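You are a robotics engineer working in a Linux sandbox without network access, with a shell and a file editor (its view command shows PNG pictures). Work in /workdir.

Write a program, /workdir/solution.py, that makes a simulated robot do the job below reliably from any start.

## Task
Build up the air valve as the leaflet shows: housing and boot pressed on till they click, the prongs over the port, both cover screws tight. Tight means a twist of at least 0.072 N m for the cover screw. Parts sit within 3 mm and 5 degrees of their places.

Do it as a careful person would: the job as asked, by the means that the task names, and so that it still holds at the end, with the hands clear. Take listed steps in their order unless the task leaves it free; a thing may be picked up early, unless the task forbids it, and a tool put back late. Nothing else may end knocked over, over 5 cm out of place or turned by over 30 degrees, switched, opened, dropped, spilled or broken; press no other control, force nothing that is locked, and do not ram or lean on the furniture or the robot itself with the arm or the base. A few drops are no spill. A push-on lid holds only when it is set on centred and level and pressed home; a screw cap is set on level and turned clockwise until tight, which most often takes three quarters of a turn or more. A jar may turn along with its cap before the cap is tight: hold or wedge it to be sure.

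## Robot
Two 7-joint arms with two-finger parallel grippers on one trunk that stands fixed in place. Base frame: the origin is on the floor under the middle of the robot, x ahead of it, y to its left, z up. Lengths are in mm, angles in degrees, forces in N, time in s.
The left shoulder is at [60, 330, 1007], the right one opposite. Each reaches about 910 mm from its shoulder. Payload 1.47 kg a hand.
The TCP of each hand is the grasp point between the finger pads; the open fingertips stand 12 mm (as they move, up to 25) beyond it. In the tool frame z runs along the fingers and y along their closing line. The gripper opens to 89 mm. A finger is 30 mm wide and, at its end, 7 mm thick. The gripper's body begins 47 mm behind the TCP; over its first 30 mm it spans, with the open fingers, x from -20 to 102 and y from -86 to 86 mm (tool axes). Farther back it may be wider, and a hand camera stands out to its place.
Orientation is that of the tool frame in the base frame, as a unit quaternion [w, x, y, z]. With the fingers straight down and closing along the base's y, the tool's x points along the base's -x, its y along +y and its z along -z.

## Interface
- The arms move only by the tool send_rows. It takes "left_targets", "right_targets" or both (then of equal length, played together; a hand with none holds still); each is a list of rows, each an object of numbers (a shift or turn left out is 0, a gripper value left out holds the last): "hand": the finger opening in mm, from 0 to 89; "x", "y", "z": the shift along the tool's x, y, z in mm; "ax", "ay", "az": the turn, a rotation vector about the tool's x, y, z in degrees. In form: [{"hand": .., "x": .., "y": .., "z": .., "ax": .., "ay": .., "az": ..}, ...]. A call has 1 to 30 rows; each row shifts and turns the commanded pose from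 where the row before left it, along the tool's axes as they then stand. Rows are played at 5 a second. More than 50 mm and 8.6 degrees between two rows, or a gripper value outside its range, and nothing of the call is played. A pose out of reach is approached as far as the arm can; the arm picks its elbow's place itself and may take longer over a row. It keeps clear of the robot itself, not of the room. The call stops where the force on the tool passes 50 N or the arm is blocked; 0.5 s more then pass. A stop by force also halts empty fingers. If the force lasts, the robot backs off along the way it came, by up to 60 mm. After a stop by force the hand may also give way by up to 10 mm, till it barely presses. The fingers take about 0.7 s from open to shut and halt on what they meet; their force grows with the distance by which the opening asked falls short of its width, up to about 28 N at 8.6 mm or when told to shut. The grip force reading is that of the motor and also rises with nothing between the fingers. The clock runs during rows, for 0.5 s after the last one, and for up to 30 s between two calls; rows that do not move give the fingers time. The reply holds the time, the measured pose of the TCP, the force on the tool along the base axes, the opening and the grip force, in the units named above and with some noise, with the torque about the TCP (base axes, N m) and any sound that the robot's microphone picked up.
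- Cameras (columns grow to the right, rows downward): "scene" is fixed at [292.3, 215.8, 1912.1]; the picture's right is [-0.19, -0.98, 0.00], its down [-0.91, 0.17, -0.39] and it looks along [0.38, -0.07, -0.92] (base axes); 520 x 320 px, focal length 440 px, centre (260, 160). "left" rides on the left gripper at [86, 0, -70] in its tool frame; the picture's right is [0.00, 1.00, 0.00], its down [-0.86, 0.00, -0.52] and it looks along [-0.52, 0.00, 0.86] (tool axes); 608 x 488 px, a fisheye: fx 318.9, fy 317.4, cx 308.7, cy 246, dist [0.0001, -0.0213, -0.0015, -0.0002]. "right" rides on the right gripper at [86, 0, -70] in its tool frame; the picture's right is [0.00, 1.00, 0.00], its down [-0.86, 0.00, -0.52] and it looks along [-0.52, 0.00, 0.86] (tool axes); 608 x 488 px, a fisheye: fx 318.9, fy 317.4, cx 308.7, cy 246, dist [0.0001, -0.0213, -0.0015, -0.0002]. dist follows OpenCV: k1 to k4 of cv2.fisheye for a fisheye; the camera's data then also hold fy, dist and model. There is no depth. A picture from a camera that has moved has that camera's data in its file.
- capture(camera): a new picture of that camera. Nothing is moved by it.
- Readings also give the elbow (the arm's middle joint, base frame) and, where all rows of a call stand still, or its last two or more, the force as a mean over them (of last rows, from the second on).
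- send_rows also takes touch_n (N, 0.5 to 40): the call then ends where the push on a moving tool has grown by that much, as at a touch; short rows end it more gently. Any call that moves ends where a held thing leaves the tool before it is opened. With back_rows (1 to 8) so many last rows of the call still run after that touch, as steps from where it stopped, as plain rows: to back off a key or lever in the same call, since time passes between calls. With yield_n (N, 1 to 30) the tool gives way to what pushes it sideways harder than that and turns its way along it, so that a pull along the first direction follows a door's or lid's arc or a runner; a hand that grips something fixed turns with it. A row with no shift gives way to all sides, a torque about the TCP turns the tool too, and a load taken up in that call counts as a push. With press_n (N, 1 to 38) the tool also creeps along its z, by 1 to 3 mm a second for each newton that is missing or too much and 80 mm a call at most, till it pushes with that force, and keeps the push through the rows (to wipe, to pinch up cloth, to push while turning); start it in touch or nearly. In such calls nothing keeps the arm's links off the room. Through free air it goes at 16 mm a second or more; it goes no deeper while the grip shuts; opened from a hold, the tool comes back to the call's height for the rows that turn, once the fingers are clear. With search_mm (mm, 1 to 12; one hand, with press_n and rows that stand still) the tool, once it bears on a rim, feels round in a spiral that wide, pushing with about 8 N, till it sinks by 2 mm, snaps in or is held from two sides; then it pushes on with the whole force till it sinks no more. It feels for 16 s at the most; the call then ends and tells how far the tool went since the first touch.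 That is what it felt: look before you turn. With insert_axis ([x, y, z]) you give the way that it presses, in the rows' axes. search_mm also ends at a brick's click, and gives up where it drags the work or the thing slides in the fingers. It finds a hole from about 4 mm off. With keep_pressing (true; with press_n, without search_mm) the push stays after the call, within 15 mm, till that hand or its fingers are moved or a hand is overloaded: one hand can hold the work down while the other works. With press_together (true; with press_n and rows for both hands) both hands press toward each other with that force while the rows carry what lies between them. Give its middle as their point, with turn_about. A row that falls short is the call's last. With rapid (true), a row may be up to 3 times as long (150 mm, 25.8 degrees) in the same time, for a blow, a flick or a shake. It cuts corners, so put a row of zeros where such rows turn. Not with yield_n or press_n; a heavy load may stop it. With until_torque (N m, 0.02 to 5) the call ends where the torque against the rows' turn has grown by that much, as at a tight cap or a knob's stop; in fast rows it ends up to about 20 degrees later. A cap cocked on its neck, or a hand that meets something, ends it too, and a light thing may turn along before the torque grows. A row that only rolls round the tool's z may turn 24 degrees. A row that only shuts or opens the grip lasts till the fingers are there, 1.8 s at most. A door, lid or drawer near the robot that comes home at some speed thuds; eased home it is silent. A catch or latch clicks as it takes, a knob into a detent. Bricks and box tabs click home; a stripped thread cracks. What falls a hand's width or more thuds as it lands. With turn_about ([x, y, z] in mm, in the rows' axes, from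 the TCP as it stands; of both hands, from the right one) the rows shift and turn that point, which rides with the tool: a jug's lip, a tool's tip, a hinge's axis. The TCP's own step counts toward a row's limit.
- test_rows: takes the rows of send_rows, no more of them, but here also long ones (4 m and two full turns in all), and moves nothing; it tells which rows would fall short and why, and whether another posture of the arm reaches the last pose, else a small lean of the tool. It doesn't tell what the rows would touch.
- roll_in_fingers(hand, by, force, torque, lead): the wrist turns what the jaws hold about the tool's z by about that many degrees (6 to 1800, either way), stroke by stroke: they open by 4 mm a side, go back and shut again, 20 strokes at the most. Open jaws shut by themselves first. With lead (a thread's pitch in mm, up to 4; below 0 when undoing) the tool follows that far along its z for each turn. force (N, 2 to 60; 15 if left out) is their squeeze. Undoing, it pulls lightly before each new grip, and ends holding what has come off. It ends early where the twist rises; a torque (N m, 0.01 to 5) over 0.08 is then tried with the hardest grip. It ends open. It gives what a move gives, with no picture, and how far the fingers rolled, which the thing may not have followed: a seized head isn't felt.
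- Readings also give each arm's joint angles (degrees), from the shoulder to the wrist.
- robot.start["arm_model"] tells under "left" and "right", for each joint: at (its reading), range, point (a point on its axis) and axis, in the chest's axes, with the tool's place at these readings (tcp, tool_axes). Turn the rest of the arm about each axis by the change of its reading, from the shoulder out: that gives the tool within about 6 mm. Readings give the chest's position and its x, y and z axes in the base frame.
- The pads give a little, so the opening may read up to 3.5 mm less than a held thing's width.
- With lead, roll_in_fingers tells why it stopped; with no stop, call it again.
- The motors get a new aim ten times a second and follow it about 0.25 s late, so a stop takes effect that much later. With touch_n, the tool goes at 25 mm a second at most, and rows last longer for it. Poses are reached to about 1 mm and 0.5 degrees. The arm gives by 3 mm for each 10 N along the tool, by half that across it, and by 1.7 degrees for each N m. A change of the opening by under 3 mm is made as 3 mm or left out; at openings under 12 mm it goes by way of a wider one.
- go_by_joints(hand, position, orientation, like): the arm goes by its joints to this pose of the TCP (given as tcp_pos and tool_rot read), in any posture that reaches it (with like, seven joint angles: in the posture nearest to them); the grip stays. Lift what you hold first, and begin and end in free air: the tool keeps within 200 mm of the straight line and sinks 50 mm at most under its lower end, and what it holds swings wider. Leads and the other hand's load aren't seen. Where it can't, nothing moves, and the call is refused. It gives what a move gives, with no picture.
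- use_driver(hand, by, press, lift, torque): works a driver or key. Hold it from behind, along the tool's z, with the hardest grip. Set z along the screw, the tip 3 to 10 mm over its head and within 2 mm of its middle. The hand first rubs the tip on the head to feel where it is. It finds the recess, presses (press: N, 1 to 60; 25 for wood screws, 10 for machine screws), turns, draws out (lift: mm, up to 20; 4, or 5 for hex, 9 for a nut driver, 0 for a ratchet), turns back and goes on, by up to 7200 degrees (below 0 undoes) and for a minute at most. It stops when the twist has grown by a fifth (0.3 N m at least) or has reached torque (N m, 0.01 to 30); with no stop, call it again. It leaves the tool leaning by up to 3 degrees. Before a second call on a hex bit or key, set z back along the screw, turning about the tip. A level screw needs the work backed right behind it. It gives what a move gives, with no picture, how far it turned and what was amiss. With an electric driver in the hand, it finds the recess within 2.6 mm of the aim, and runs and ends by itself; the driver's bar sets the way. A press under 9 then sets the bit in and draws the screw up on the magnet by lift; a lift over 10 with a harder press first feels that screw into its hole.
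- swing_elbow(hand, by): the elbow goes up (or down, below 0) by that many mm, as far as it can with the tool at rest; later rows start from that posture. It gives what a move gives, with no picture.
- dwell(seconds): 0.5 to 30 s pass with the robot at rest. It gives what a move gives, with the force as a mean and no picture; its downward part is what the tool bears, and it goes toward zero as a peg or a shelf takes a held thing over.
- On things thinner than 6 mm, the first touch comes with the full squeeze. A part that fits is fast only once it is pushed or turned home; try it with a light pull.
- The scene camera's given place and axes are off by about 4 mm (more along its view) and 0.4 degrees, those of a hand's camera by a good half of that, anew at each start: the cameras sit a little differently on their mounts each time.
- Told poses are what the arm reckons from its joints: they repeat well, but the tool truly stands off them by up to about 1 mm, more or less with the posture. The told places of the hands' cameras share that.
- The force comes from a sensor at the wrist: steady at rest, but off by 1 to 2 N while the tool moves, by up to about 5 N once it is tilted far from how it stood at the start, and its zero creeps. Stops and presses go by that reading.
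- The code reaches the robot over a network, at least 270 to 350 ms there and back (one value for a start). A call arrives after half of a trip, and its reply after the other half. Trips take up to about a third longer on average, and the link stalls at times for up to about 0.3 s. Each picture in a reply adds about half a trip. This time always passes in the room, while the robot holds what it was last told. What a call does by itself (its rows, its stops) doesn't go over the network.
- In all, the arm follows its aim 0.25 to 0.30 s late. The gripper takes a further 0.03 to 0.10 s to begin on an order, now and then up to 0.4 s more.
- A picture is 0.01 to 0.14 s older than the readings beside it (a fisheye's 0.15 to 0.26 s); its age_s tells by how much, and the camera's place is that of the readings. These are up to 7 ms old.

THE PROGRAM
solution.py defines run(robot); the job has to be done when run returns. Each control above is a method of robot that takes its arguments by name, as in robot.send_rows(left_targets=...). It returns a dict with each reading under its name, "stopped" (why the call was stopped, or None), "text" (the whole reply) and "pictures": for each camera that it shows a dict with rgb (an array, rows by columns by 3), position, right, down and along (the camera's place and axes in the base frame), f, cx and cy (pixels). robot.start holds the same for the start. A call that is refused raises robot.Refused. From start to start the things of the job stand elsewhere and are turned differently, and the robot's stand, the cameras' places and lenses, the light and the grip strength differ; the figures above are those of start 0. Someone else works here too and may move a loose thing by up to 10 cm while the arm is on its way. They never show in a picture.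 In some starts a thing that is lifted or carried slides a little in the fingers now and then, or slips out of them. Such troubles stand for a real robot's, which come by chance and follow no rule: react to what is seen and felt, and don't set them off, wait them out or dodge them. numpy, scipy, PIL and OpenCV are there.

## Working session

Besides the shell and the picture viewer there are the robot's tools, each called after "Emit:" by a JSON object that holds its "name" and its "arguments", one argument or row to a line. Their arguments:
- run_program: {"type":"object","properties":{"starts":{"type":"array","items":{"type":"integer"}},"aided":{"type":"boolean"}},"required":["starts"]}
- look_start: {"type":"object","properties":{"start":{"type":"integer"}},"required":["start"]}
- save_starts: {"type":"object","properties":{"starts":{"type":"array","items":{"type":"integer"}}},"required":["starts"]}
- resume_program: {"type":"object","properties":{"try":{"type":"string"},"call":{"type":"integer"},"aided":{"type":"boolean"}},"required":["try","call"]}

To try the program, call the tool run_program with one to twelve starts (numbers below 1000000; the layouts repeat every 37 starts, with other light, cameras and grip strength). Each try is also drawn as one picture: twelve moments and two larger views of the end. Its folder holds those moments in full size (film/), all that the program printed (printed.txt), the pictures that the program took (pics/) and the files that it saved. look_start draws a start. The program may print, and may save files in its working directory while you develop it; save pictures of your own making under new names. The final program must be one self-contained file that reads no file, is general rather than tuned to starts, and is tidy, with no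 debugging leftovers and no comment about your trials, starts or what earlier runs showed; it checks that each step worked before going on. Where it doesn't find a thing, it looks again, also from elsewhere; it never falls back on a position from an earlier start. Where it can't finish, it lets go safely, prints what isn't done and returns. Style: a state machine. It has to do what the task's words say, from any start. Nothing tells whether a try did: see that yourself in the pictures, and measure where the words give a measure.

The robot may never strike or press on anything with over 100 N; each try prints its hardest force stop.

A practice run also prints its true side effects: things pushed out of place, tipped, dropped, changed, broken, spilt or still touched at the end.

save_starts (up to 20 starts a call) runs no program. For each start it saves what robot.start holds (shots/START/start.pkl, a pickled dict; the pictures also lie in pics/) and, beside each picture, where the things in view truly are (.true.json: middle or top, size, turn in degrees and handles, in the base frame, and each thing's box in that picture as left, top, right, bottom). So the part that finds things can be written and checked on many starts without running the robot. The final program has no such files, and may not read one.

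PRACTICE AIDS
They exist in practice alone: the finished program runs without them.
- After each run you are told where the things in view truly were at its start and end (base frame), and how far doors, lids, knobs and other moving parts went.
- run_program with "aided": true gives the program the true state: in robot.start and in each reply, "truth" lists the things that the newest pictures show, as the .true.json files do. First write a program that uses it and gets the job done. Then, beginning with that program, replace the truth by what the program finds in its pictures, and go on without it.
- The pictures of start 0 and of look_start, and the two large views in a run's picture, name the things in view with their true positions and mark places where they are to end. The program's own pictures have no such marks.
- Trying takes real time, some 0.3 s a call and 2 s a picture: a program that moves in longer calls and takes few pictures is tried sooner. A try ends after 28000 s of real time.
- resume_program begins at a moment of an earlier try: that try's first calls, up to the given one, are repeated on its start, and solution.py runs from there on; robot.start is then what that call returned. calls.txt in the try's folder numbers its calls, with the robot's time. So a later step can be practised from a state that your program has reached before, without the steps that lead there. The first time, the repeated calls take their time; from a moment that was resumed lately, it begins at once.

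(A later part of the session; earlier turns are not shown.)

```bash
cd /workdir; cat src/h_job.py
```

```text
# ------------------------------------------------------------------------------------- the job

SEARCH_ORDER = ({"screwdriver"}, {"piston housing"}, {"top cover"}, {"valve piston"},
                {"fibre gasket"}, {"piston spring"}, {"inlet spring"}, {"thrust ring"},
                {"inlet poppet", "rubber buffer", "dust boot"}, {"plunger", "cover screw"})
GUIDES = {"piston spring": ["piston housing"], "valve piston": ["piston housing"],
          "rubber buffer": ["valve piston"], "thrust ring": ["valve piston"],
          "top cover": ["piston housing"], "cover screw": ["piston housing", "top cover"],
          "plunger": ["top cover"], "dust boot": ["top cover"]}      # what each part goes into


def joint_merit(things, sightings):
    """How well the sightings explain things that look alike; no two can be in one place."""
    seen = [(apply(sighting.place, thing.shape.centre), thing.shape.profile[:, 0].max())
            for thing, sighting in zip(things, sightings) if sighting.place is not None]
    clash = any(np.linalg.norm((a - b)[:2]) < 0.8 * (radius_a + radius_b) + 3
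                for (a, radius_a), (b, radius_b) in itertools.combinations(seen, 2))
    return -1.0 if clash else sum(sighting.merit for sighting in sightings)


class Scene:
    """What is known of the bench."""

    def __init__(self, valve):
        self.valve = pose(valve[:3, 3], turn(bearing(valve[:3, 0]) * UP))
        self.board = self.valve @ inverse(FLANGE_ON_BOARD)
        self.board[2, 3] = BOARD_TOP
        self.parts = parts_in_order()
        self.things = [*self.parts, screwdriver()]
        self.cloth = self.leaflet = np.zeros((0, 3))

    def named(self, name):
        return next(part for part in self.parts if part.name == name)

    def due(self):
        """The part whose turn it is. Screws that the valve would shut in are moved first."""
        screws = [part for part in self.parts if part.shape is SCREW]
        first = []
        if all(screw.fitted for screw in screws):
            first = [screw for screw in screws if not screw.fast]
        elif not self.named("piston housing").fitted:
            first = [screw for screw in screws if screw.setbacks < 4 and self.behind_valve(screw)]
        return next(iter(first + [part for part in self.parts if not part.fitted]), None)

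    def behind_valve(self, part):
        if part.place is None:
            return False
        x, y, _ = apply(inverse(self.valve) @ part.place, part.shape.centre)
        return x > 45 and abs(y) < 75

    def assembly(self):
        """The valve as far as it is built, as (shape, pose)."""
        return [(BODY, self.valve)] + [(p.shape, p.place) for p in self.parts if p.fitted]

    def fixed(self):
        solids = [(BOARD, self.board), *self.assembly()]
        return [apply(place, shape.skin) for shape, place in solids] + [self.leaflet]

    def loose(self, but=None):
        return [thing for thing in self.things
                if thing.place is not None and not thing.fitted and thing is not but]

    def relief(self, but=None):
        return Relief(self.board, [*self.fixed(), self.cloth, *(t.cloud for t in self.loose(but))])

    def finder(self, part, views, leave_out=()):
        fixed = self.fixed()
        return Finder(part, views, Relief(self.board, fixed),
                      fixed[1:] + [t.cloud for t in self.loose(part) if t not in leave_out])

    def rivals(self, part):
        """The parts that could be taken for this one."""
        return [other for other in self.parts
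                if not other.fitted and other.shape is not part.shape
                and set(other.colours) & set(part.colours)
                and 0.45 < other.shape.radius / part.shape.radius < 2.2]

    def seat(self, part):
        """The part's pose in the finished valve, lined up with the parts that it goes into."""
        seat = self.valve @ pose(part.seat)
        guides = [self.named(name) for name in GUIDES.get(part.name, ())]
        if guides:
            tops = [apply(g.place, [*part.seat[:2], g.shape.height]) for g in guides]
            seat[:2, 3] = np.mean(tops, 0)[:2]
            if not guides[0].shape.round:
                seat[:3, :3] = turn(bearing(guides[0].place[:3, 0]) * UP)
        return seat

    def on_valve(self, part, views):
        """The pose of a part at or near its seat; None if it is not seen there."""
        def attempt(guess, doubt):
            place, support = fit(part.shape, guess, views, doubt, self.assembly())
            sharpness = borne_out(support) / part.sharpness
            return sharpness * colour_share(part, place, views, self.assembly()), sharpness, place

        seat = self.seat(part)
        merit, sharpness, place = attempt(seat, (2, 2, 2, 3, 3, 3))
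        if sharpness < 0.8 or merit < 0.4:
            guesses = [seat @ pose(height * UP, stance) for height in span(-4, part.lead_in - 4, 7)
                       for stance in stances(part.shape, (0, 15, 30), [0], 60)]
            guesses += resting_guesses(part, views, Relief(self.board, self.fixed()), seat[:3, 3])
            merit, _, place = max([(1.25 * merit, sharpness, place)]
                                  + [attempt(guess, (4, 4, 4, 8, 8, 8)) for guess in guesses],
                                  key=lambda found: found[0])
        return place if merit > 0.35 else None

    def is_seated(self, part):
        """Whether the part was seen at its seat; springs have more play than the rest."""
        offset = inverse(self.seat(part)) @ part.place
        play = 1.7 if "spring" in part.name else 1.0
        unpressed = part.leeway if part.press and not part.fast else 0.0
        return (np.linalg.norm(offset[:2, 3]) < 3 * play and tilt_of(offset) < 6.5 * play
                and offset[2, 3] < 2.5 * play + unpressed)

    def search(self, views):
        """Finds all loose things roughly, the most distinct ones first."""
        xs, ys = (self.board[i, 3] + np.arange(*BENCH[2 * i:2 * i + 2], 2.5) for i in (0, 1))
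        self.leaflet = apply(find_leaflet(views, self.board), LEAFLET_STAND)
        for thing in self.loose():
            thing.place = None
        for names in SEARCH_ORDER:
            group = [thing for thing in self.things if thing.name in names and not thing.fitted]
            choices = [self.finder(thing, views).search(xs, ys, 1 + (thing.shape is SCREW))
                       for thing in group]
            best = max(itertools.product(*choices), key=functools.partial(joint_merit, group))
            for thing, sighting in zip(group, best):
                thing.place = sighting.place
        blue = mosaic(views, [view.colours["blue"] for view in views], xs, ys, TABLE_TOP + 20)
        blue = cv2.morphologyEx(np.uint8(blue > 0.5), cv2.MORPH_OPEN, disc(4))
        cloth = lattice(xs, ys, [TABLE_TOP + 50])[blue.ravel() > 0]
        self.cloth = cloth[np.linalg.norm((cloth - self.valve[:3, 3])[:, :2], axis=1) > 200]


def overview(eye):
    """The tool's pose with its camera at the eye, looking about straight down."""
    rotation = tool_rotation(turn([0, -18, 0]) @ -UP, 0)
    return pose(eye - rotation @ CAMERA_PLACE, rotation)


class State(Enum):
    ORIENT = auto()
    SURVEY = auto()
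    LOCATE = auto()
    PICK = auto()
    PUT_DOWN = auto()
    AIM = auto()
    SEAT = auto()
    PRESS = auto()
    VERIFY = auto()
    TIGHTEN = auto()
    RECOVER = auto()
    FINISH = auto()
    DONE = auto()


class Groping:
    """Where a seat may still be, as the odds of small level offsets from where it was seen."""

    def __init__(self, closing):
        self.offsets = lattice(*[span(-5, 5, 0.25)] * 2, [0])
        along = unit(np.cross(closing, UP))     # a part's place is less sure along the pads
        spread = np.square(self.offsets @ closing / 0.7) + np.square(self.offsets @ along / 1.1)
        self.odds, self.highest = (1 + spread / 4) ** -3, -np.inf

    @property
    def best(self):
        return self.offsets[self.odds.argmax()]

    def missed(self, offset):
        """Notes a try that stopped too high; if it went deeper than others, the seat is near."""
        distance = np.linalg.norm((self.offsets - offset)[:, :2], axis=1)
        self.odds *= 1 - 0.97 * np.exp(-0.5 * (distance / 0.75) ** 4)
        if offset[2] < self.highest - 2.8:
            self.odds *= np.exp(-0.5 * (distance / 1.2) ** 2) + 0.02
        self.highest = max(self.highest, offset[2])


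class Job:
    """The state machine: each state is a method that returns the next state."""

    MOST_SETBACKS = 14          # for one part
    TIGHT = 0.08                # N m at the wrist; a little more than the screws need

    def __init__(self, robot):
        self.robot = robot
        self.arms = [Arm(robot, "left"), Arm(robot, "right")]
        self.arm = self.arms[0]     # the one at work; the other stays aside
        self.scene = self.part = None
        self.views = []             # the last close looks at the part
        self.plan = None            # only while the part is held
        self.orientings = self.surveys = 0

    def run(self):
        state = State.ORIENT
        while state is not State.DONE:
            try:
                state = getattr(self, state.name.lower())()
            except (Trouble, self.robot.Refused) as trouble:
                print(f"{state.name}: {trouble}")
                state = State.RECOVER

    def next_state(self):
        """Takes up the part whose turn it is."""
        if self.scene is None:
            return State.ORIENT if self.orientings < 4 else State.FINISH
        self.part = self.scene.due()
        if self.part is None or self.part.setbacks > self.MOST_SETBACKS:
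            return State.FINISH
        if self.part.fitted:
            return State.TIGHTEN
        if self.part.place is None:
            return State.SURVEY
        reach = np.linalg.norm((self.part.place - self.scene.valve)[:2, 3])
        return State.VERIFY if reach < 65 and self.part.place[2, 3] > 800 else State.LOCATE

    # What several states share

    def planner(self):
        return Planner(self.part, self.scene.seat(self.part), self.scene.relief(self.part),
                       self.arms)

    def nearest_arm(self, point):
        return min(self.arms, key=lambda arm: np.linalg.norm(arm.shoulder - point)
                   - 40 * (arm is self.arm))

    def travel(self, arm, goal, gap=None):
        """Takes the arm, with what it holds, to the goal; the other one goes aside first."""
        relief = self.scene.relief(self.part if self.plan else None)
        load = apply(self.plan.hold, self.part.shape.skin[::3]) if self.plan else np.zeros((0, 3))
        if arm is not self.arm:
            self.travel(self.arm, self.arm.home)
            self.arm = arm
        goal, opening = arm.leaned(goal, -1), gap or arm.gap
        up, over = route(arm, relief, goal, opening, load)
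        if relief.clearance(goal, np.vstack(hand_points(round(opening))), 8) > 0:
            arm.move(up, over, goal, gap=gap)
            return
        arm.move(up, over, gap=gap)
        if arm.feel(goal, 6, step=5):
            raise Trouble(f"the {arm.name} hand met something on its way down")

    def inspect(self, arm, cloud):
        """Close views of the top of a cloud of points; more of them after setbacks."""
        top, views = cloud[cloud[:, 2] >= np.percentile(cloud[:, 2], 50)], []
        for tool in lookouts(arm, self.scene.relief(), top[::1 + len(top) // 60],
                             2 + min(self.part.setbacks // 2, 2)):
            self.travel(arm, tool, OPEN)
            views.append(classify(arm.look(), self.scene.board))
        if not views:
            raise Trouble("there is no place to look from")
        return views

    def check_hold(self):
        """Makes sure that the part is in the fingers; returns by how much it has moved there."""
        plan, shape, hold = self.plan, self.part.shape, self.plan.hold
        if isinstance(plan.site, Site):
            hold, shown = pose_in_hand(shape, hold, self.arm.look())
            self.arm.dropped |= plan.site.ask > 0 and shown < 0.05
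        if not plan.holding:
            raise Trouble(f"the {self.part.name} is not in the fingers")
        self.plan = replace(plan, hold=hold)
        return np.linalg.norm(apply(hold - plan.hold, shape.skin), axis=1).max()

    def let_go(self):
        """Opens the fingers as far as there is room and lifts them clear of the part."""
        arm, part, relief = self.arm, self.part, self.scene.relief(self.part)
        width = max(arm.gap, self.plan.site.width if isinstance(self.plan.site, Site) else 0)
        roomy = [gap for gap in (width + 9, width + 6)
                 if relief.clearance(arm.tool, hand_points(round(gap))[0], 1) > -1]
        part.place, self.plan = arm.tool @ self.plan.hold, None
        arm.grip(max(*roomy, width + 4, 14))
        arm.rise(10, step=5)
        arm.rise(max(5, part.cloud[:, 2].max() + 12 - lowest_finger(arm.aim, arm.gap)))

    # The states

    def orient(self):
        """Finds the board and the valve body, and calibrates the cameras on the body's flange."""
        self.orientings += 1
        for arm in [arm for arm in self.arms if not arm.park()]:
            arm.park()
        views = []
        for arm in self.arms:
            arm.mount, arm.zoom = np.eye(4), 1.0
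            arm.move(overview([630 - 30 * self.orientings, 180 * arm.side, 1180]), gap=OPEN)
            views.append(classify(arm.look(), pose([620, 30, BOARD_TOP])))
            arm.move(arm.home)
        board = fit(BOARD, find_board(views), views, (8, 8, 0.3, 0.05, 0.05, 2))[0]
        flange, views = pose([*board[:2, 3], BOARD_TOP], board) @ FLANGE_ON_BOARD, []
        for arm in self.arms:
            outward = arm.outward(flange[:3, 3])
            for distance, lean, twist in ((70, 0, -90), (70, 0, 0), (70, 0, 90), (80, 25, 0)):
                along = turn(lean * np.cross(outward, UP)) @ -UP
                arm.move(arm.leaned(pose(flange[:3, 3] - distance * along,
                                         tool_rotation(along, bearing(outward) + twist)), 3))
                views.append(arm.look())
            arm.move(raised(arm.aim, 60), arm.home)
        flange, support = calibrate(FLANGE, flange, views)
        if borne_out(support) < 0.3:
            raise Trouble("the valve body was not found")
        self.scene = Scene(flange)
        return self.next_state()

    def survey(self):
        """Looks over the whole bench, each time from somewhat other places."""
        shift, views = 30 * min(self.surveys, 1) * heading(140 * self.surveys), []
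        self.surveys += 1
        for arm in sorted(self.arms, key=lambda arm: arm is not self.arm):
            for x, y in ((-90, 60), (90, 100), (90, 300), (-90, 300)):
                eye = apply(self.scene.board, [x, y * arm.side, 315]) + shift
                self.travel(arm, arm.leaned(overview(eye), 3), OPEN)
                views.append(classify(arm.look(), self.scene.board))
        self.scene.search(views)
        if self.part.place is None and self.part is self.scene.due():
            print(f"The {self.part.name} was not seen on the bench.")
            self.part.ruled_out.clear()
            self.part.setbacks += 1
            return State.VERIFY
        return self.next_state()

    def locate(self):
        """Looks closely at the part; if it is not where it was, looks round that place."""
        scene, part = self.scene, self.part
        spot = apply(part.place, part.shape.centre)
        self.views = self.inspect(self.nearest_arm(spot), part.cloud)
        finder = scene.finder(part, self.views)
        sighting = finder.examine(spot, 4)
        for rival in scene.rivals(part):
            other = scene.finder(rival, self.views, [part]).examine(spot)
            if other.convincing and other.merit > sighting.merit + 0.3:
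                print(f"What was taken for the {part.name} is the {rival.name}.")
                elsewhere = rival.place is not None and np.linalg.norm(
                    (rival.place - other.place)[:2, 3]) > 25
                part.place, rival.place = rival.place if elsewhere else None, other.place
                break
        else:
            if sighting.convincing:
                part.place = sighting.place
                return State.PICK
            print(f"The {part.name} is not where it was.")
            sighting = finder.search(*(spot[:2, None] + np.arange(-125, 125, 2.5)))[0]
            part.place = sighting.place if sighting.convincing else None
        if part.setbacks % 2:
            part.ruled_out.append(spot)
        part.setbacks += 1
        return self.next_state()

    def pick(self):
        """Takes the part, after a last look from just above it."""
        part, planner = self.part, self.planner()
        in_turn = part is next(other for other in self.scene.parts if not other.fitted)
        plan = planner.plan() if in_turn else planner.relay()
        if not plan:
            part.setbacks += 3
            raise Trouble(f"no way was found to take the {part.name}")
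        arm, closing = plan.arm, plan.pick[:3, 1]
        if self.views[0].arm is not arm:
            self.views = self.inspect(arm, part.cloud)
        depth = part.cloud[:, 2].max() - lowest_finger(plan.pick, plan.opening)
        back = (depth + 4) * unit(UP - closing * closing[2])
        self.travel(arm, shifted(plan.pick, back + 12 * UP), plan.opening)
        view, doubt = classify(arm.look(), self.scene.board), (2, 2, 0.1, 0.5, 0.5, 2)
        part.shunned.append(plan.pick)
        if self.scene.finder(part, [view]).refine(part.place, doubt).sharpness < 0.45:
            raise Trouble(f"the {part.name} is no longer seen under the hand")
        place = self.scene.finder(part, [*self.views, view]).refine(part.place, doubt).place
        grasp, part.place = place @ inverse(part.place) @ plan.pick, place

        arm.move(shifted(grasp, back))
        arm.steady(shifted(grasp, back), 0.6)
        grasp = self.reach_down(grasp, planner.relief)
        error = inverse(arm.tool) @ grasp
        error = pose(error[:3, 3] * [1, 0, 1], turn(turn_of(error) * [0, 1, 0]))
        arm.grip(plan.site.ask)
        if not plan.holding:
            arm.grip(plan.opening)
            raise Trouble(f"the fingers did not close well on the {part.name}")
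        self.plan = replace(plan, pick=arm.tool, hold=error @ plan.hold)
        arm.rise(8, step=4)
        arm.rise(22)
        swayed = self.check_hold() > 6
        part.shunned.pop()
        return State.AIM if plan.final and not (swayed and part.setbacks < 6) else State.PUT_DOWN

    def reach_down(self, grasp, relief):
        """Lowers the open fingers round the part and returns where they belong.

        Where the fingertips come close to the bench, they take their height from a touch on it.
        """
        arm = self.arm
        room = relief.clearance(grasp, hand_points(round(arm.gap))[0], -1)
        if not arm.feel(raised(grasp, -room - 2.5) if room < 2.5 else grasp, 3, step=2.5):
            return grasp if room >= 2.5 else arm.tool
        excess = (arm.tool - grasp)[2, 3] + (room if room < 2.5 else 0)
        if excess > 2.6:
            raise Trouble(f"the fingers met something on the way to the {self.part.name}")
        closing_sink = max(tip_length(self.part.sites[0].width) - tip_length(arm.gap), 0)
        arm.rise(max(room if room < 2.5 else 0.7, closing_sink + 0.4))
        return raised(grasp, excess if room < 2.5 else 0)

    def put_down(self):
        """Sets the part on a free spot, or back where it was, to take it anew."""
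        plan = self.plan
        if plan.final:
            plan = self.planner().to_rest(plan) or replace(plan, goal=plan.pick @ plan.hold)
        self.plan = replace(plan, final=False)
        self.travel(self.arm, raised(plan.target, 14))
        self.check_hold()
        self.arm.feel(raised(self.plan.target, -4), step=2)
        self.let_go()
        self.part.shunned.clear()
        self.part.setbacks += 1
        return self.next_state()

    def aim(self):
        """Brings the part over its seat, allowing for the way it sits in the fingers."""
        planner, near = self.planner(), self.plan.target
        for _ in range(4):
            plan = planner.to_seat(self.plan, near)
            if not plan:
                break
            self.plan, near = plan, plan.target
            above = self.arm.leaned(raised(plan.target, self.part.lead_in + 4), -1)
            if np.linalg.norm((above - self.arm.aim)[:3, 3]) < 2:
                return State.SEAT
            self.travel(self.arm, above)
            if self.check_hold() > 6 and self.part.setbacks < 6:
                break
        print(f"The {self.part.name} has shifted in the fingers.")
        return State.PUT_DOWN

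    def seat(self):
        """Lowers the part by touch; where it stops too high, tries a little to each side."""
        arm, part = self.arm, self.part
        groping, height = Groping(self.plan.target[:3, 1]), part.lead_in + 1
        if part.shape is SCREW:     # the cover beside the hole tells where the screw's tip is
            rim = COVER_TOP - part.seat[2]
            offset = self.lower(5.5 * unit([*part.seat[:2], 0]), height)
            error = np.clip(offset[2] - rim, -3, 3)
            self.plan = replace(self.plan, goal=raised(self.plan.goal, error))
            groping.missed([*offset[:2], rim])
            arm.rise(4)
        plan = self.plan
        for _ in range(4):
            for _ in range(1 if part.snug else 6):
                offset = self.lower(groping.best, height)
                if offset[2] < part.leeway:
                    self.let_go()
                    return State.VERIFY
                groping.missed(offset)
                height = max(min(part.lead_in + 1, offset[2] + 7), offset[2] + 4)
                arm.rise(height - offset[2])
            if self.check_hold() > 2.5:
                part.setbacks += 1
                return State.AIM
            self.plan = plan
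        raise Trouble(f"the {part.name} would not go in")

    def lower(self, aside, height):
        """Comes down beside the goal; returns the part's offset from the goal where it stops."""
        arm, part, plan = self.arm, self.part, self.plan

        def offset():
            return (arm.tool @ plan.hold - plan.goal)[:3, 3]

        target = shifted(plan.target, aside)
        arm.move(raised(target, height))
        arm.steady(raised(target, height))
        arm.feel(raised(target, -2.5), step=2)
        if part.snug and offset()[2] > part.leeway and plan.holding:
            arm.push(8, search_mm=3)
        elif 0 < offset()[2] - part.leeway < 1.5:
            arm.feel(raised(target, -2.5), 3.5, step=1)
        if not plan.holding:
            raise Trouble(f"the {part.name} left the fingers")
        return offset()

    def verify(self):
        """Looks whether the part sits where it belongs; one that does not is taken again."""
        scene, part = self.scene, self.part
        part.place = seat = scene.seat(part)
        self.views = self.inspect(self.nearest_arm(seat[:3, 3]) if part.setbacks % 2 else self.arm,
                                  part.cloud)
        part.place = scene.on_valve(part, self.views)
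        if part.fast and (part.place is None or not scene.is_seated(part)):
            part.place = seat
        if part.place is None or not scene.is_seated(part):
            print(f"The {part.name} is not on its seat.")
            part.setbacks += 1
            lost = part.place is None or part.setbacks > self.MOST_SETBACKS
            return self.next_state() if lost else State.PICK
        if part.press and not part.fast and part.presses < 3:
            return State.PRESS
        if not part.shape.round:
            level = pose(part.place[:3, 3], turn(bearing(part.place[:3, 0]) * UP))
            part.place = fit(part.shape, level, self.views, (2, 2, 1, 0.02, 0.02, 3),
                             scene.assembly())[0]
        part.fitted = True
        return self.next_state()

    def press(self):
        """Presses the part on with the fingertips till it clicks."""
        part = self.part
        part.presses += 1
        arm, tool = self.planner().press()
        self.travel(arm, raised(tool, 22), part.press.width)
        arm.move(raised(tool, 14))
        arm.steady(raised(tool, 14))
        arm.feel(raised(tool, -5), 3, step=2)
        part.fast = any(arm.push(force, 1) for force in (20, 27, 34))
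        arm.rise(22)
        return State.VERIFY

    def tighten(self):
        """Turns a screw down between the pads and checks its twist with the hardest grip.

        The fingertips hover just over the cover, so that they keep hold of the low head.
        """
        screw = self.part
        head = np.append(self.scene.seat(screw)[:2, 3], self.scene.valve[2, 3] + COVER_TOP)
        arm = min(self.arms, key=lambda arm: np.linalg.norm(arm.shoulder - head))
        rotation = tool_rotation(-UP, bearing(arm.outward(head)))
        tool = arm.leaned(pose(head + tip_length(16) * UP, rotation), 0.0)
        screw.fitted = False        # after a trouble it is looked at anew
        self.travel(arm, raised(tool, 25), 16)
        arm.move(raised(tool, 14))
        arm.steady(raised(tool, 14))
        arm.feel(raised(tool, -3), step=2)
        for hover, by in [(1.2, 1440)] + [(0.5, 900)] * 5:
            arm.push(4, hover)
            stopped = arm.roll_screw(by, self.TIGHT - 0.002)
            arm.grip(14)
            arm.unwind()
            if stopped and self.holds_twist():
                arm.rise(22)
                screw.fitted = screw.fast = True
                return self.next_state()
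        screw.setbacks += 3
        raise Trouble("a screw does not get tight")

    def holds_twist(self):
        """Whether the screw stands the full twist; it then gets what the pads can still give."""
        arm = self.arm
        arm.push(4, 0.2)
        tight = arm.grip(0) > 5 and "torque" in (arm.roll(40, 2, until_torque=self.TIGHT) or "")
        if tight:
            arm.roll(30, 2)
        arm.grip(14)
        return tight

    def recover(self):
        """Gets the hand clear after a trouble; what it still holds is then put down."""
        arm, part = self.arm, self.part
        if part:
            part.setbacks += 1
        if self.plan and not self.plan.holding:
            part.place, self.plan = arm.tool @ self.plan.hold, None
            fall = self.scene.relief(part).clearance(part.place, part.shape.skin, 0)
            part.place = raised(part.place, -fall)
        with contextlib.suppress(Trouble, self.robot.Refused):
            if not self.plan and arm.gap < 14:
                arm.grip(14)
            arm.aim = arm.tool
            arm.rise(40, step=10)
        if self.plan and part.setbacks <= self.MOST_SETBACKS + 2:
            self.plan = replace(self.plan, final=True)
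            return State.PUT_DOWN
        return self.next_state()

    def finish(self):
        """Takes the hands clear and tells what, if anything, is not done."""
        with contextlib.suppress(Trouble, self.robot.Refused):
            if self.plan:
                self.arm.feel(raised(self.arm.aim, TABLE_TOP - self.arm.aim[2, 3]))
                self.let_go()
            if self.scene:
                self.travel(self.arm, self.arm.home, OPEN)
        parts = self.scene.parts if self.scene else parts_in_order()
        undone = [f"fit the {part.name}" for part in parts if not part.fitted]
        undone += [f"{'press home' if part.press else 'tighten'} the {part.name}" for part in parts
                   if (part.press or part.shape is SCREW) and not part.fast]
        print("Not done: " + ", ".join(undone) if undone else "The valve is built up.")
        return State.DONE


def run(robot):
    Job(robot).run()
```

```bash
cd /workdir; cat src/f_search.py src/e_bench.py
```

```text
# ---------------------------------------------------------------------------- finding the parts

# Mean and spread of (log red/green, log blue/green, log brightness), relative to the table.
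COLOURS = {"table": ((0, 0, 0), (0.025, 0.035, 0.5)),
           "board": ((0.03, -0.09, 0.25), (0.03, 0.06, 0.5)),
           "steel": ((-0.095, 0.135, 0.45), (0.035, 0.045, 0.5)),
           "rubber": ((-0.1, 0.15, -0.5), (0.035, 0.05, 0.4)),
           "brown": ((0.02, 0.14, -0.6), (0.06, 0.05, 0.4)),
           "brass": ((0.08, -0.49, 0.1), (0.06, 0.12, 0.6)),
           "red": ((0.55, 0.02, -0.2), (0.17, 0.08, 0.7)),
           "green": ((-0.42, -0.07, -0.4), (0.13, 0.08, 0.7)),
           "blue": ((-0.5, 0.5, -0.3), (0.15, 0.15, 0.7))}
GREYS = {"steel", "rubber", "brown"}        # light and shade turn these into one another


def classify(view, board):
    """Gives the view, for every colour, the chance that each pixel has it."""
    red, green, blue = np.moveaxis(np.log(view.image + 2), 2, 0)
    features = np.dstack([red - green, blue - green, (red + green + blue) / 3])
    wood = lattice(span(*BENCH[:2], 9), span(*BENCH[2:], 9), [-6])
    on_board = (abs(wood[:, :2]) < [105, 360]).all(1)
    pixels = view.project(apply(board, wood))
    samples = view.sample(features, pixels[None])[0] - np.outer(on_board, COLOURS["board"][0])
    shown = view.shows(pixels)
    samples = samples[shown] if shown.any() else samples
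    miss = np.linalg.norm((samples - np.median(samples, axis=0))[:, :2], axis=1)
    features -= np.median(samples[miss <= np.percentile(miss, 65)], axis=0)
    likelihood = {}
    for name, (mean, spread) in COLOURS.items():
        distance = np.square((features - np.float32(mean)) / np.float32(spread)).sum(2)
        likelihood[name] = (1 + distance / 6) ** -4.5 / float(np.prod(spread))
    total = sum(likelihood.values())
    view.colours = {name: value / total for name, value in likelihood.items()}
    view.brightness = features[..., 2].copy()
    view.yellowness = -features[..., 1] * (view.colours["table"] + view.colours["board"])
    border = apply(board, at_height(walk(rectangle(*BENCH), 10)[0], TABLE_TOP - BOARD_TOP))
    view.bench = cv2.fillPoly(np.zeros_like(view.open),
                              [np.round(view.project(border)).astype(np.int32)], 1) * view.open
    return view


def on_plane(view, image, xs, ys, z):
    """The image laid on a level plane, and how much each cell of that counts."""
    points = lattice(xs, ys, [z]).reshape(len(xs), len(ys), 3)
    pixels, sight = view.project(points), view.camera[:3, 3] - points
    weight = 1e4 * sight[..., 2] ** 2 / np.sum(sight ** 2, -1) ** 2
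    return view.sample(image, pixels), (weight * view.shows(pixels)).astype(np.float32)


def mosaic(views, images, xs, ys, z):
    """The mean of the images on a level plane."""
    layers = [on_plane(view, image, xs, ys, z) for view, image in zip(views, images)]
    values, weights = np.swapaxes(layers, 0, 1)
    return (values * weights).sum(0) / (weights.sum(0) + 1e-3)


def find_board(views):
    """The rough pose of the board, from its colour and the blue plate in its middle."""
    xs, ys = np.arange(300, 950, 4.0), np.arange(-650, 650, 4.0)
    wood = mosaic(views, [view.yellowness for view in views], xs, ys, BOARD_TOP) / 0.09
    plate = mosaic(views, [view.colours["blue"] for view in views], xs, ys, BOARD_TOP)
    cells = lattice(np.arange(-200, 201, 4.0), np.arange(-420, 421, 4.0), [0])
    best = (-np.inf, None)
    for yaw in range(-24, 25, 2):
        x, y, _ = abs(cells @ turn(yaw * UP)).T.reshape(3, 101, 211)
        rim = np.maximum(x - 105, y - 360)
        outline = np.where(abs(rim) < 25, -np.clip(rim / 4, -1, 1), 0).astype(np.float32)
        middle = ((x < 52) & (y < 72)).astype(np.float32)
        outline[outline < 0] *= outline[outline > 0].sum() / -outline[outline < 0].sum()
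        score = (cv2.filter2D(wood, -1, outline, borderType=cv2.BORDER_CONSTANT)
                 + cv2.filter2D(plate, -1, middle, borderType=cv2.BORDER_CONSTANT))
        i, j = np.unravel_index(score.argmax(), score.shape)
        if score[i, j] > best[0]:
            best = (score[i, j], pose([xs[i], ys[j], BOARD_TOP], turn(yaw * UP)))
    return best[1]


def find_leaflet(views, board):
    """The pose of the leaflet, from the step in brightness at its foot."""
    xs, ys = board[0, 3] + np.arange(60, 330, 3.0), board[1, 3] + np.arange(-600, 600, 3.0)
    light = mosaic(views, [np.clip(view.brightness, 0, 0.7) for view in views], xs, ys, TABLE_TOP)
    cells = lattice(np.arange(-120, 121, 3.0), np.arange(-240, 241, 3.0), [0])
    best = (-np.inf, None)
    for yaw in np.arange(-21, 22, 1.5):
        x, y, _ = (cells @ turn(yaw * UP)).T.reshape(3, 81, 161)
        foot = np.where(abs(y) < 210, np.sign(x), -1.0 * (x > 0)) * (abs(x) < 12) * (abs(y) < 240)
        score = cv2.filter2D(light, -1, foot.astype(np.float32), borderType=cv2.BORDER_REPLICATE)
        i, j = np.unravel_index(score.argmax(), score.shape)
        if score[i, j] > best[0]:
            best = (score[i, j], pose([xs[i], ys[j], TABLE_TOP], turn(yaw * UP) @ LEAFLET_LEAN))
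    return fit(LEAFLET, best[1], views, (2, 4, 0.1, 0.1, 0.1, 1), blurs=BLURS)[0]


def cover_up(view, mask, cloud):
    """Clears the pixels of the mask that the cloud of points covers."""
    column, row = np.round(view.project(cloud)).astype(int).T
    inside = (column >= 0) & (column < mask.shape[1]) & (row >= 0) & (row < mask.shape[0])
    covered = np.zeros(mask.shape, np.uint8)
    covered[row[inside], column[inside]] = 1
    scale = view.focal[0] / np.linalg.norm(cloud.mean(0) - view.camera[:3, 3])
    mask[cv2.dilate(covered, disc(int(np.ceil(1.6 * scale)))) > 0] = 0


def colour_share(part, place, views, others):
    """How much of the part's visible surface has its colours."""
    skin, shares = apply(place, part.shape.skin[::3]), [0.0]
    for view in views:
        pixels = view.project(skin[view.unhidden(skin, [(part.shape, place), *others])])
        if len(pixels):
            shares.extend(sum(view.sample(view.colours[name], pixels[None])[0]
                              for name in part.colours))
    return np.mean(shares)


def resting_guesses(part, views, relief, middle, count=12):
    """Poses of the part, at rest somewhere near the middle, that cover most of its colour."""
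    skin = part.shape.skin[::1 + len(part.shape.skin) // 90]
    spots = middle + lattice(*[span(-60, 60, 5)] * 2, [0])
    yaws = [0] if part.shape.round else range(0, 360, 30)
    places = np.array([shifted(stance, spot) for spot in spots
                       for stance in stances(part.shape, part.tilts[:1 + 9 * part.shape.round],
                                             yaws, 45)])
    places[:, 2, 3] -= relief.clearance(places, skin, 0)
    points = (skin @ places[:, :3, :3].swapaxes(1, 2) + places[:, None, :3, 3]).astype(np.float32)
    share = sum(view.sample(view.colours[name] * view.open, view.project(points)).mean(1)
                for view in views for name in part.colours)
    centres, guesses = points.mean(1), []
    for _ in range(count):
        guesses.append(places[share.argmax()])
        share[(np.linalg.norm(centres - centres[share.argmax()], axis=1) < 8)
              & (abs(places[:, :3, 2] @ guesses[-1][:3, 2]) > 0.95)] = -1
    return guesses


def stances(shape, tilts, yaws, step=None):
    """Poses of a shape with its centre over the origin and its lowest point at height 0."""
    found = []
    for tilt, yaw in itertools.product(tilts, yaws):
        apart = 360 if tilt % 180 == 0 else step or (15 if 60 < tilt < 100 else 30)
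        for direction in range(0, 360, apart):
            rotation = turn(tilt * heading(direction)) @ turn(yaw * UP)
            x, y, _ = rotation @ shape.centre
            found.append(pose([-x, -y, -(shape.skin @ rotation[2]).min()], rotation))
    return found


@dataclass
class Sighting:
    place: np.ndarray
    fill: float                 # how much of the part's colour is in its silhouette; 1 is usual
    sharpness: float = 0.0      # how well its edges show; 1 is usual
    unsupported: float = 0.0    # how far it would hang in the air or sink into the bench

    @property
    def convincing(self):
        return self.fill > 0.3 and self.sharpness > 0.6 and self.merit > 1.8

    @property
    def merit(self):
        return (min(self.fill, 1.5) + 2 * min(self.sharpness, 1.5)
                - 0.2 * np.clip(self.unsupported - 1, 0, 5))


class Finder:
    """Looks for a part in some views, leaving out what is known to be something else."""

    def __init__(self, part, views, relief, clouds):
        self.part, self.shape, self.views, self.relief = part, part.shape, views, relief
        self.cell = max(0.7, self.shape.radius / 24)
        self.half = int((1.6 * self.shape.radius + 12) / self.cell)
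        self.skin = self.shape.skin[::1 + len(self.shape.skin) // 5000]
        self.masks = [view.bench.copy() for view in views]
        for view, mask in zip(views, self.masks):
            for cloud in clouds:
                cover_up(view, mask, cloud)
        colours = set(part.colours) | (GREYS if GREYS & set(part.colours) else set())
        self.evidence = [mask * (sum(view.colours[name] for name in colours)
                                 / np.float32(0.5 * part.solidity) - 1)
                         for view, mask in zip(views, self.masks)]

    def spots(self, xs, ys, count):
        """The places where most of the part's colours are gathered."""
        z = BOARD_TOP + min(self.shape.height / 2, 28) - 6
        size, share = 0.6 * min(self.shape.radius, 45), 1.0
        steps = np.arange(-24, 25) * (xs[1] - xs[0])
        distance = np.hypot(steps, steps[:, None])
        if self.shape.height < 0.3 * self.shape.radius:     # a flat ring
            distance = 3 * (distance - self.shape.profile[:, 0].mean())
        kernel = np.exp(-0.5 * (distance / size) ** 2)
        for name in self.part.colours:
            images = [view.colours[name] * mask for view, mask in zip(self.views, self.masks)]
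            gathered = cv2.filter2D(mosaic(self.views, images, xs, ys, z), -1, kernel)
            share *= np.maximum(gathered / kernel.sum(), 0) ** (1 / len(self.part.colours))
        share *= self.relief.height(lattice(xs, ys, [0]), 4).reshape(share.shape) < BOARD_TOP + 22
        peaks = np.argwhere((share == ndimage.maximum_filter(share, 3)) & (share > 0.03))
        spots = []
        for i, j in sorted(peaks, key=lambda cell: -share[tuple(cell)]):
            spot = np.array([xs[i], ys[j], z])
            if all(np.linalg.norm((spot - other)[:2]) > max(10, size)
                   for other in spots + self.part.ruled_out):
                spots.append(spot)
        return spots[:count]

    def best_views(self, point, count=4):
        """The indices of the views that show this place best."""
        near = point + np.vstack([np.eye(3), -np.eye(3)]) * min(self.shape.radius, 30)
        worth = []
        for view in self.views:
            sight = view.camera[:3, 3] - point
            worth.append(view.unhidden(near + 8 * UP, [(self.relief, np.eye(4))]).mean() ** 2
                         * sight[2] ** 2 / (sight @ sight) ** 2)
        return [i for i in np.argsort(worth)[::-1][:count] if worth[i] > 0.08 * max(worth)]

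    def patches(self, spot, slide):
        """For each good view: the eye's offset, the evidence round the spot, and its weight."""
        steps = np.arange(-self.half - slide, self.half + slide + 1) * self.cell
        for i in self.best_views(spot):
            evidence, weight = on_plane(self.views[i], self.evidence[i], spot[0] + steps,
                                        spot[1] + steps, spot[2])
            yield self.views[i].camera[:3, 3] - spot, evidence * weight, weight.mean()

    def silhouette(self, place, spot, eye):
        points = apply(place, self.skin) - spot
        shadow = eye[:2] + (points[:, :2] - eye[:2]) * eye[2] / (eye[2] - points[:, 2:])
        cells = np.clip(shadow / self.cell + self.half + 0.5, 0, 2 * self.half).astype(int)
        image = np.zeros((2 * self.half + 1,) * 2, np.float32)
        image[cells[:, 0], cells[:, 1]] = 1
        size = 2 * int(0.65 * self.shape.step / self.cell + 1) + 1
        return cv2.morphologyEx(image, cv2.MORPH_CLOSE, np.ones((size, size), np.uint8))

    def match(self, spot, poses, reach):
        """Shifts each pose by up to `reach`, to where its silhouette holds most of the colour."""
        slide = int(reach / self.cell)
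        size = (fft.next_fast_len(2 * (self.half + slide) + 1, real=True),) * 2
        spectra = np.zeros((len(poses), size[0], size[0] // 2 + 1), np.complex64)
        usual = 1e-9
        for eye, evidence, weight in self.patches(spot, slide):
            silhouettes = np.array([self.silhouette(place, spot, eye) for place in poses])
            spectra += fft.rfft2(evidence, size) * fft.rfft2(silhouettes, size).conj()
            usual += silhouettes.sum() / len(poses) * weight
        scores = fft.irfft2(spectra, size)[:, :2 * slide + 1, :2 * slide + 1]
        found = []
        for score, place in zip(scores, poses):
            i, j = np.unravel_index(score.argmax(), score.shape)
            shift = self.cell * np.array([i - slide, j - slide, 0])
            found.append(Sighting(shifted(place, shift), score[i, j] / usual))
        return sorted(found, key=lambda sighting: -sighting.fill)

    def fill(self, place):
        """The colour inside the silhouette, less the same colour just outside of it."""
        spot, total, usual = apply(place, self.shape.centre), 0.0, 1e-9
        for eye, evidence, weight in self.patches(spot, 0):
            inside = self.silhouette(place, spot, eye)
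            near, far = (cv2.dilate(inside, disc(int(r / self.cell + 1))) for r in (1.5, 5))
            total += np.sum(evidence * inside - np.maximum(evidence, 0) * (far - near))
            usual += inside.sum() * weight
        return total / usual

    def refine(self, place, doubt=(4, 4, 1, 12, 12, 12)):
        """Fits the edges from this guess."""
        views = [self.views[i] for i in self.best_views(apply(place, self.shape.centre))]
        if not views:
            return Sighting(place, 0.0)
        place, support = fit(self.shape, place, views, doubt, [(self.relief, np.eye(4))])
        sharpness = borne_out(support) / self.part.sharpness
        above, below = (self.relief.clearance(place, self.skin, margin) for margin in (2, -2))
        return Sighting(place, self.fill(place), sharpness, max(above, -below))

    def settle(self, sighting):
        """The part at rest on a level surface, if the pictures agree with that."""
        place, centre = sighting.place, apply(sighting.place, self.shape.centre)
        rest = min((*self.part.rests.values(), 0, 180), key=lambda tilt: abs(tilt - tilt_of(place)))
        if abs(rest - tilt_of(place)) > 20:
            return sighting
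        place = turned(place, unit(np.cross(UP, place[:3, 2])) * (rest - tilt_of(place)), centre)
        lowest = apply(place, self.shape.skin)[:, 2].min()
        floor = min(self.floors(centre), key=lambda z: abs(z - lowest))
        settled = self.refine(raised(place, floor - lowest), (2, 2, 0.02, 0.05, 0.05, 6))
        return settled if settled.merit > sighting.merit - 0.25 else sighting

    def floors(self, spot):
        around = spot + lattice(*[span(-1, 1, 0.1) * self.shape.radius] * 2, [0])
        ground = self.relief.height(around)
        return [z for z in (TABLE_TOP, BOARD_TOP, RAIL_TOP)
                if (abs(ground - z) < 1.5).any()] or [BOARD_TOP]

    def examine(self, spot, tries=3):
        """The best explanation of a spot as this part."""
        def ranked(at, tilts, yaws, reach):
            return self.match(at, [shifted(stance, [at[0], at[1], z]) for z in self.floors(at)
                                   for stance in stances(self.shape, tilts, yaws)], reach)

        yaws, reach = [0], 5 + 0.6 * self.shape.radius
        if not self.shape.round:
            first = ranked(spot, [0], range(0, 360, 8), reach)[0]
            if first.fill < -0.2:
                return first
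            spot = np.append(apply(first.place, self.shape.centre)[:2], spot[2])
            yaws, reach = bearing(first.place[:3, 0]) + np.array([-6, 0, 6]), 12
        sightings, guesses = ranked(spot, self.part.tilts, yaws, reach), []
        if sightings[0].fill < 0.1:
            return sightings[0]
        for tilt in self.part.tilts:
            guesses.append(next(s for s in sightings if abs(tilt_of(s.place) - tilt) < 1))
        for sighting in sightings:
            if len(guesses) < len(self.part.tilts) + tries and all(
                    angle(sighting.place[:3, 2], guess.place[:3, 2]) > 11 for guess in guesses):
                guesses.append(sighting)
        refined = [self.refine(guess.place) for guess in guesses
                   if guess is guesses[0] or guess.fill > sightings[0].fill - 0.4]
        return self.settle(max(refined, key=lambda sighting: sighting.merit))

    def search(self, xs, ys, wanted=1):
        """Sightings of the part in an area, the best first; the last one stands for none."""
        sightings = []
        for spot in self.spots(xs, ys, 5 + wanted):
            sightings.append(self.examine(spot, 1))
            if sum(s.fill > 0.6 and s.sharpness > 1.15 for s in sightings) >= wanted:
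                break
        return [*sorted((s for s in sightings if s.merit > 0.8), key=lambda s: -s.merit),
                Sighting(None, 0.0)]

# ----------------------------------------------------------------------------------- the bench

BENCH = (-186, 180, -520, 520)      # where loose things are looked for, in the board's frame


def disc(radius):
    return cv2.getStructuringElement(cv2.MORPH_ELLIPSE, (2 * radius + 1,) * 2)


class Relief:
    """A height map in cells of 1 mm: the table and the things on it."""

    def __init__(self, board, clouds):
        self.board, self.origin = board, np.round(board[:2, 3]) - [400, 700]
        self.z = np.full((800, 1400), TABLE_TOP, np.float32)
        for cloud in clouds:
            np.maximum.at(self.z, self.cells(cloud), cloud[:, 2].astype(np.float32))
        self.z = cv2.morphologyEx(self.z, cv2.MORPH_CLOSE, np.ones((3, 3), np.uint8))
        self.padded = {0: self.z}

    def cells(self, points):
        return tuple(np.clip(points[..., i] - self.origin[i] + 0.5, 0, size - 1).astype(int)
                     for i, size in enumerate(self.z.shape))

    def height(self, points, margin=0):
        """The greatest height within the margin of each point; with a negative one, the least."""
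        if margin not in self.padded:
            spread = cv2.dilate if margin > 0 else cv2.erode
            self.padded[margin] = spread(self.z, disc(abs(margin)))
        return self.padded[margin][self.cells(points)]

    def clearance(self, places, points, margin):
        """How far the points, carried to each of the poses, stay above everything."""
        world = points @ places[..., :3, :3].swapaxes(-1, -2) + places[..., None, :3, 3]
        return (world[..., 2] - self.height(world, margin)).min(-1)

    def hides(self, points, eye):
        rays = points[:, None] + unit(eye - points)[:, None] * np.r_[2:30:2, 30:170:5][:, None]
        return (self.height(rays) > rays[..., 2] + 1.5).any(1)

    def free_spots(self, radius, count):
        """Level places of the bench with the most room round them, near the robot if possible."""
        level = np.zeros(self.z.shape, np.uint8)
        spots = apply(self.board, lattice(np.arange(BENCH[0] - 30, 70), np.arange(-400, 400), [0]))
        level[self.cells(spots)] = 1
        level[cv2.morphologyEx(self.z, cv2.MORPH_GRADIENT, disc(1)) > 1.5] = 0
        spots = apply(self.board, lattice(span(BENCH[0] + 32, 40, 6), span(-330, 330, 6), [0]))
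        room = cv2.distanceTransform(level, cv2.DIST_L2, 5)[self.cells(spots)]
        spots[:, 2] = self.height(spots)
        worth = (np.minimum(room, radius + 25) - 0.1 * (self.height(spots, 60) - TABLE_TOP)
                 - 0.04 * np.hypot(np.maximum(abs(spots[:, 0] - 520) - 40, 0), 0.4 * spots[:, 1]))
        worth[(room < radius) | (spots[:, 2] > BOARD_TOP + 1.5)] = -np.inf
        chosen = []
        while len(chosen) < count and np.isfinite(worth.max()):
            chosen.append(spots[worth.argmax()])
            worth[np.linalg.norm(spots - chosen[-1], axis=1) < 90] = -np.inf
        return chosen
```

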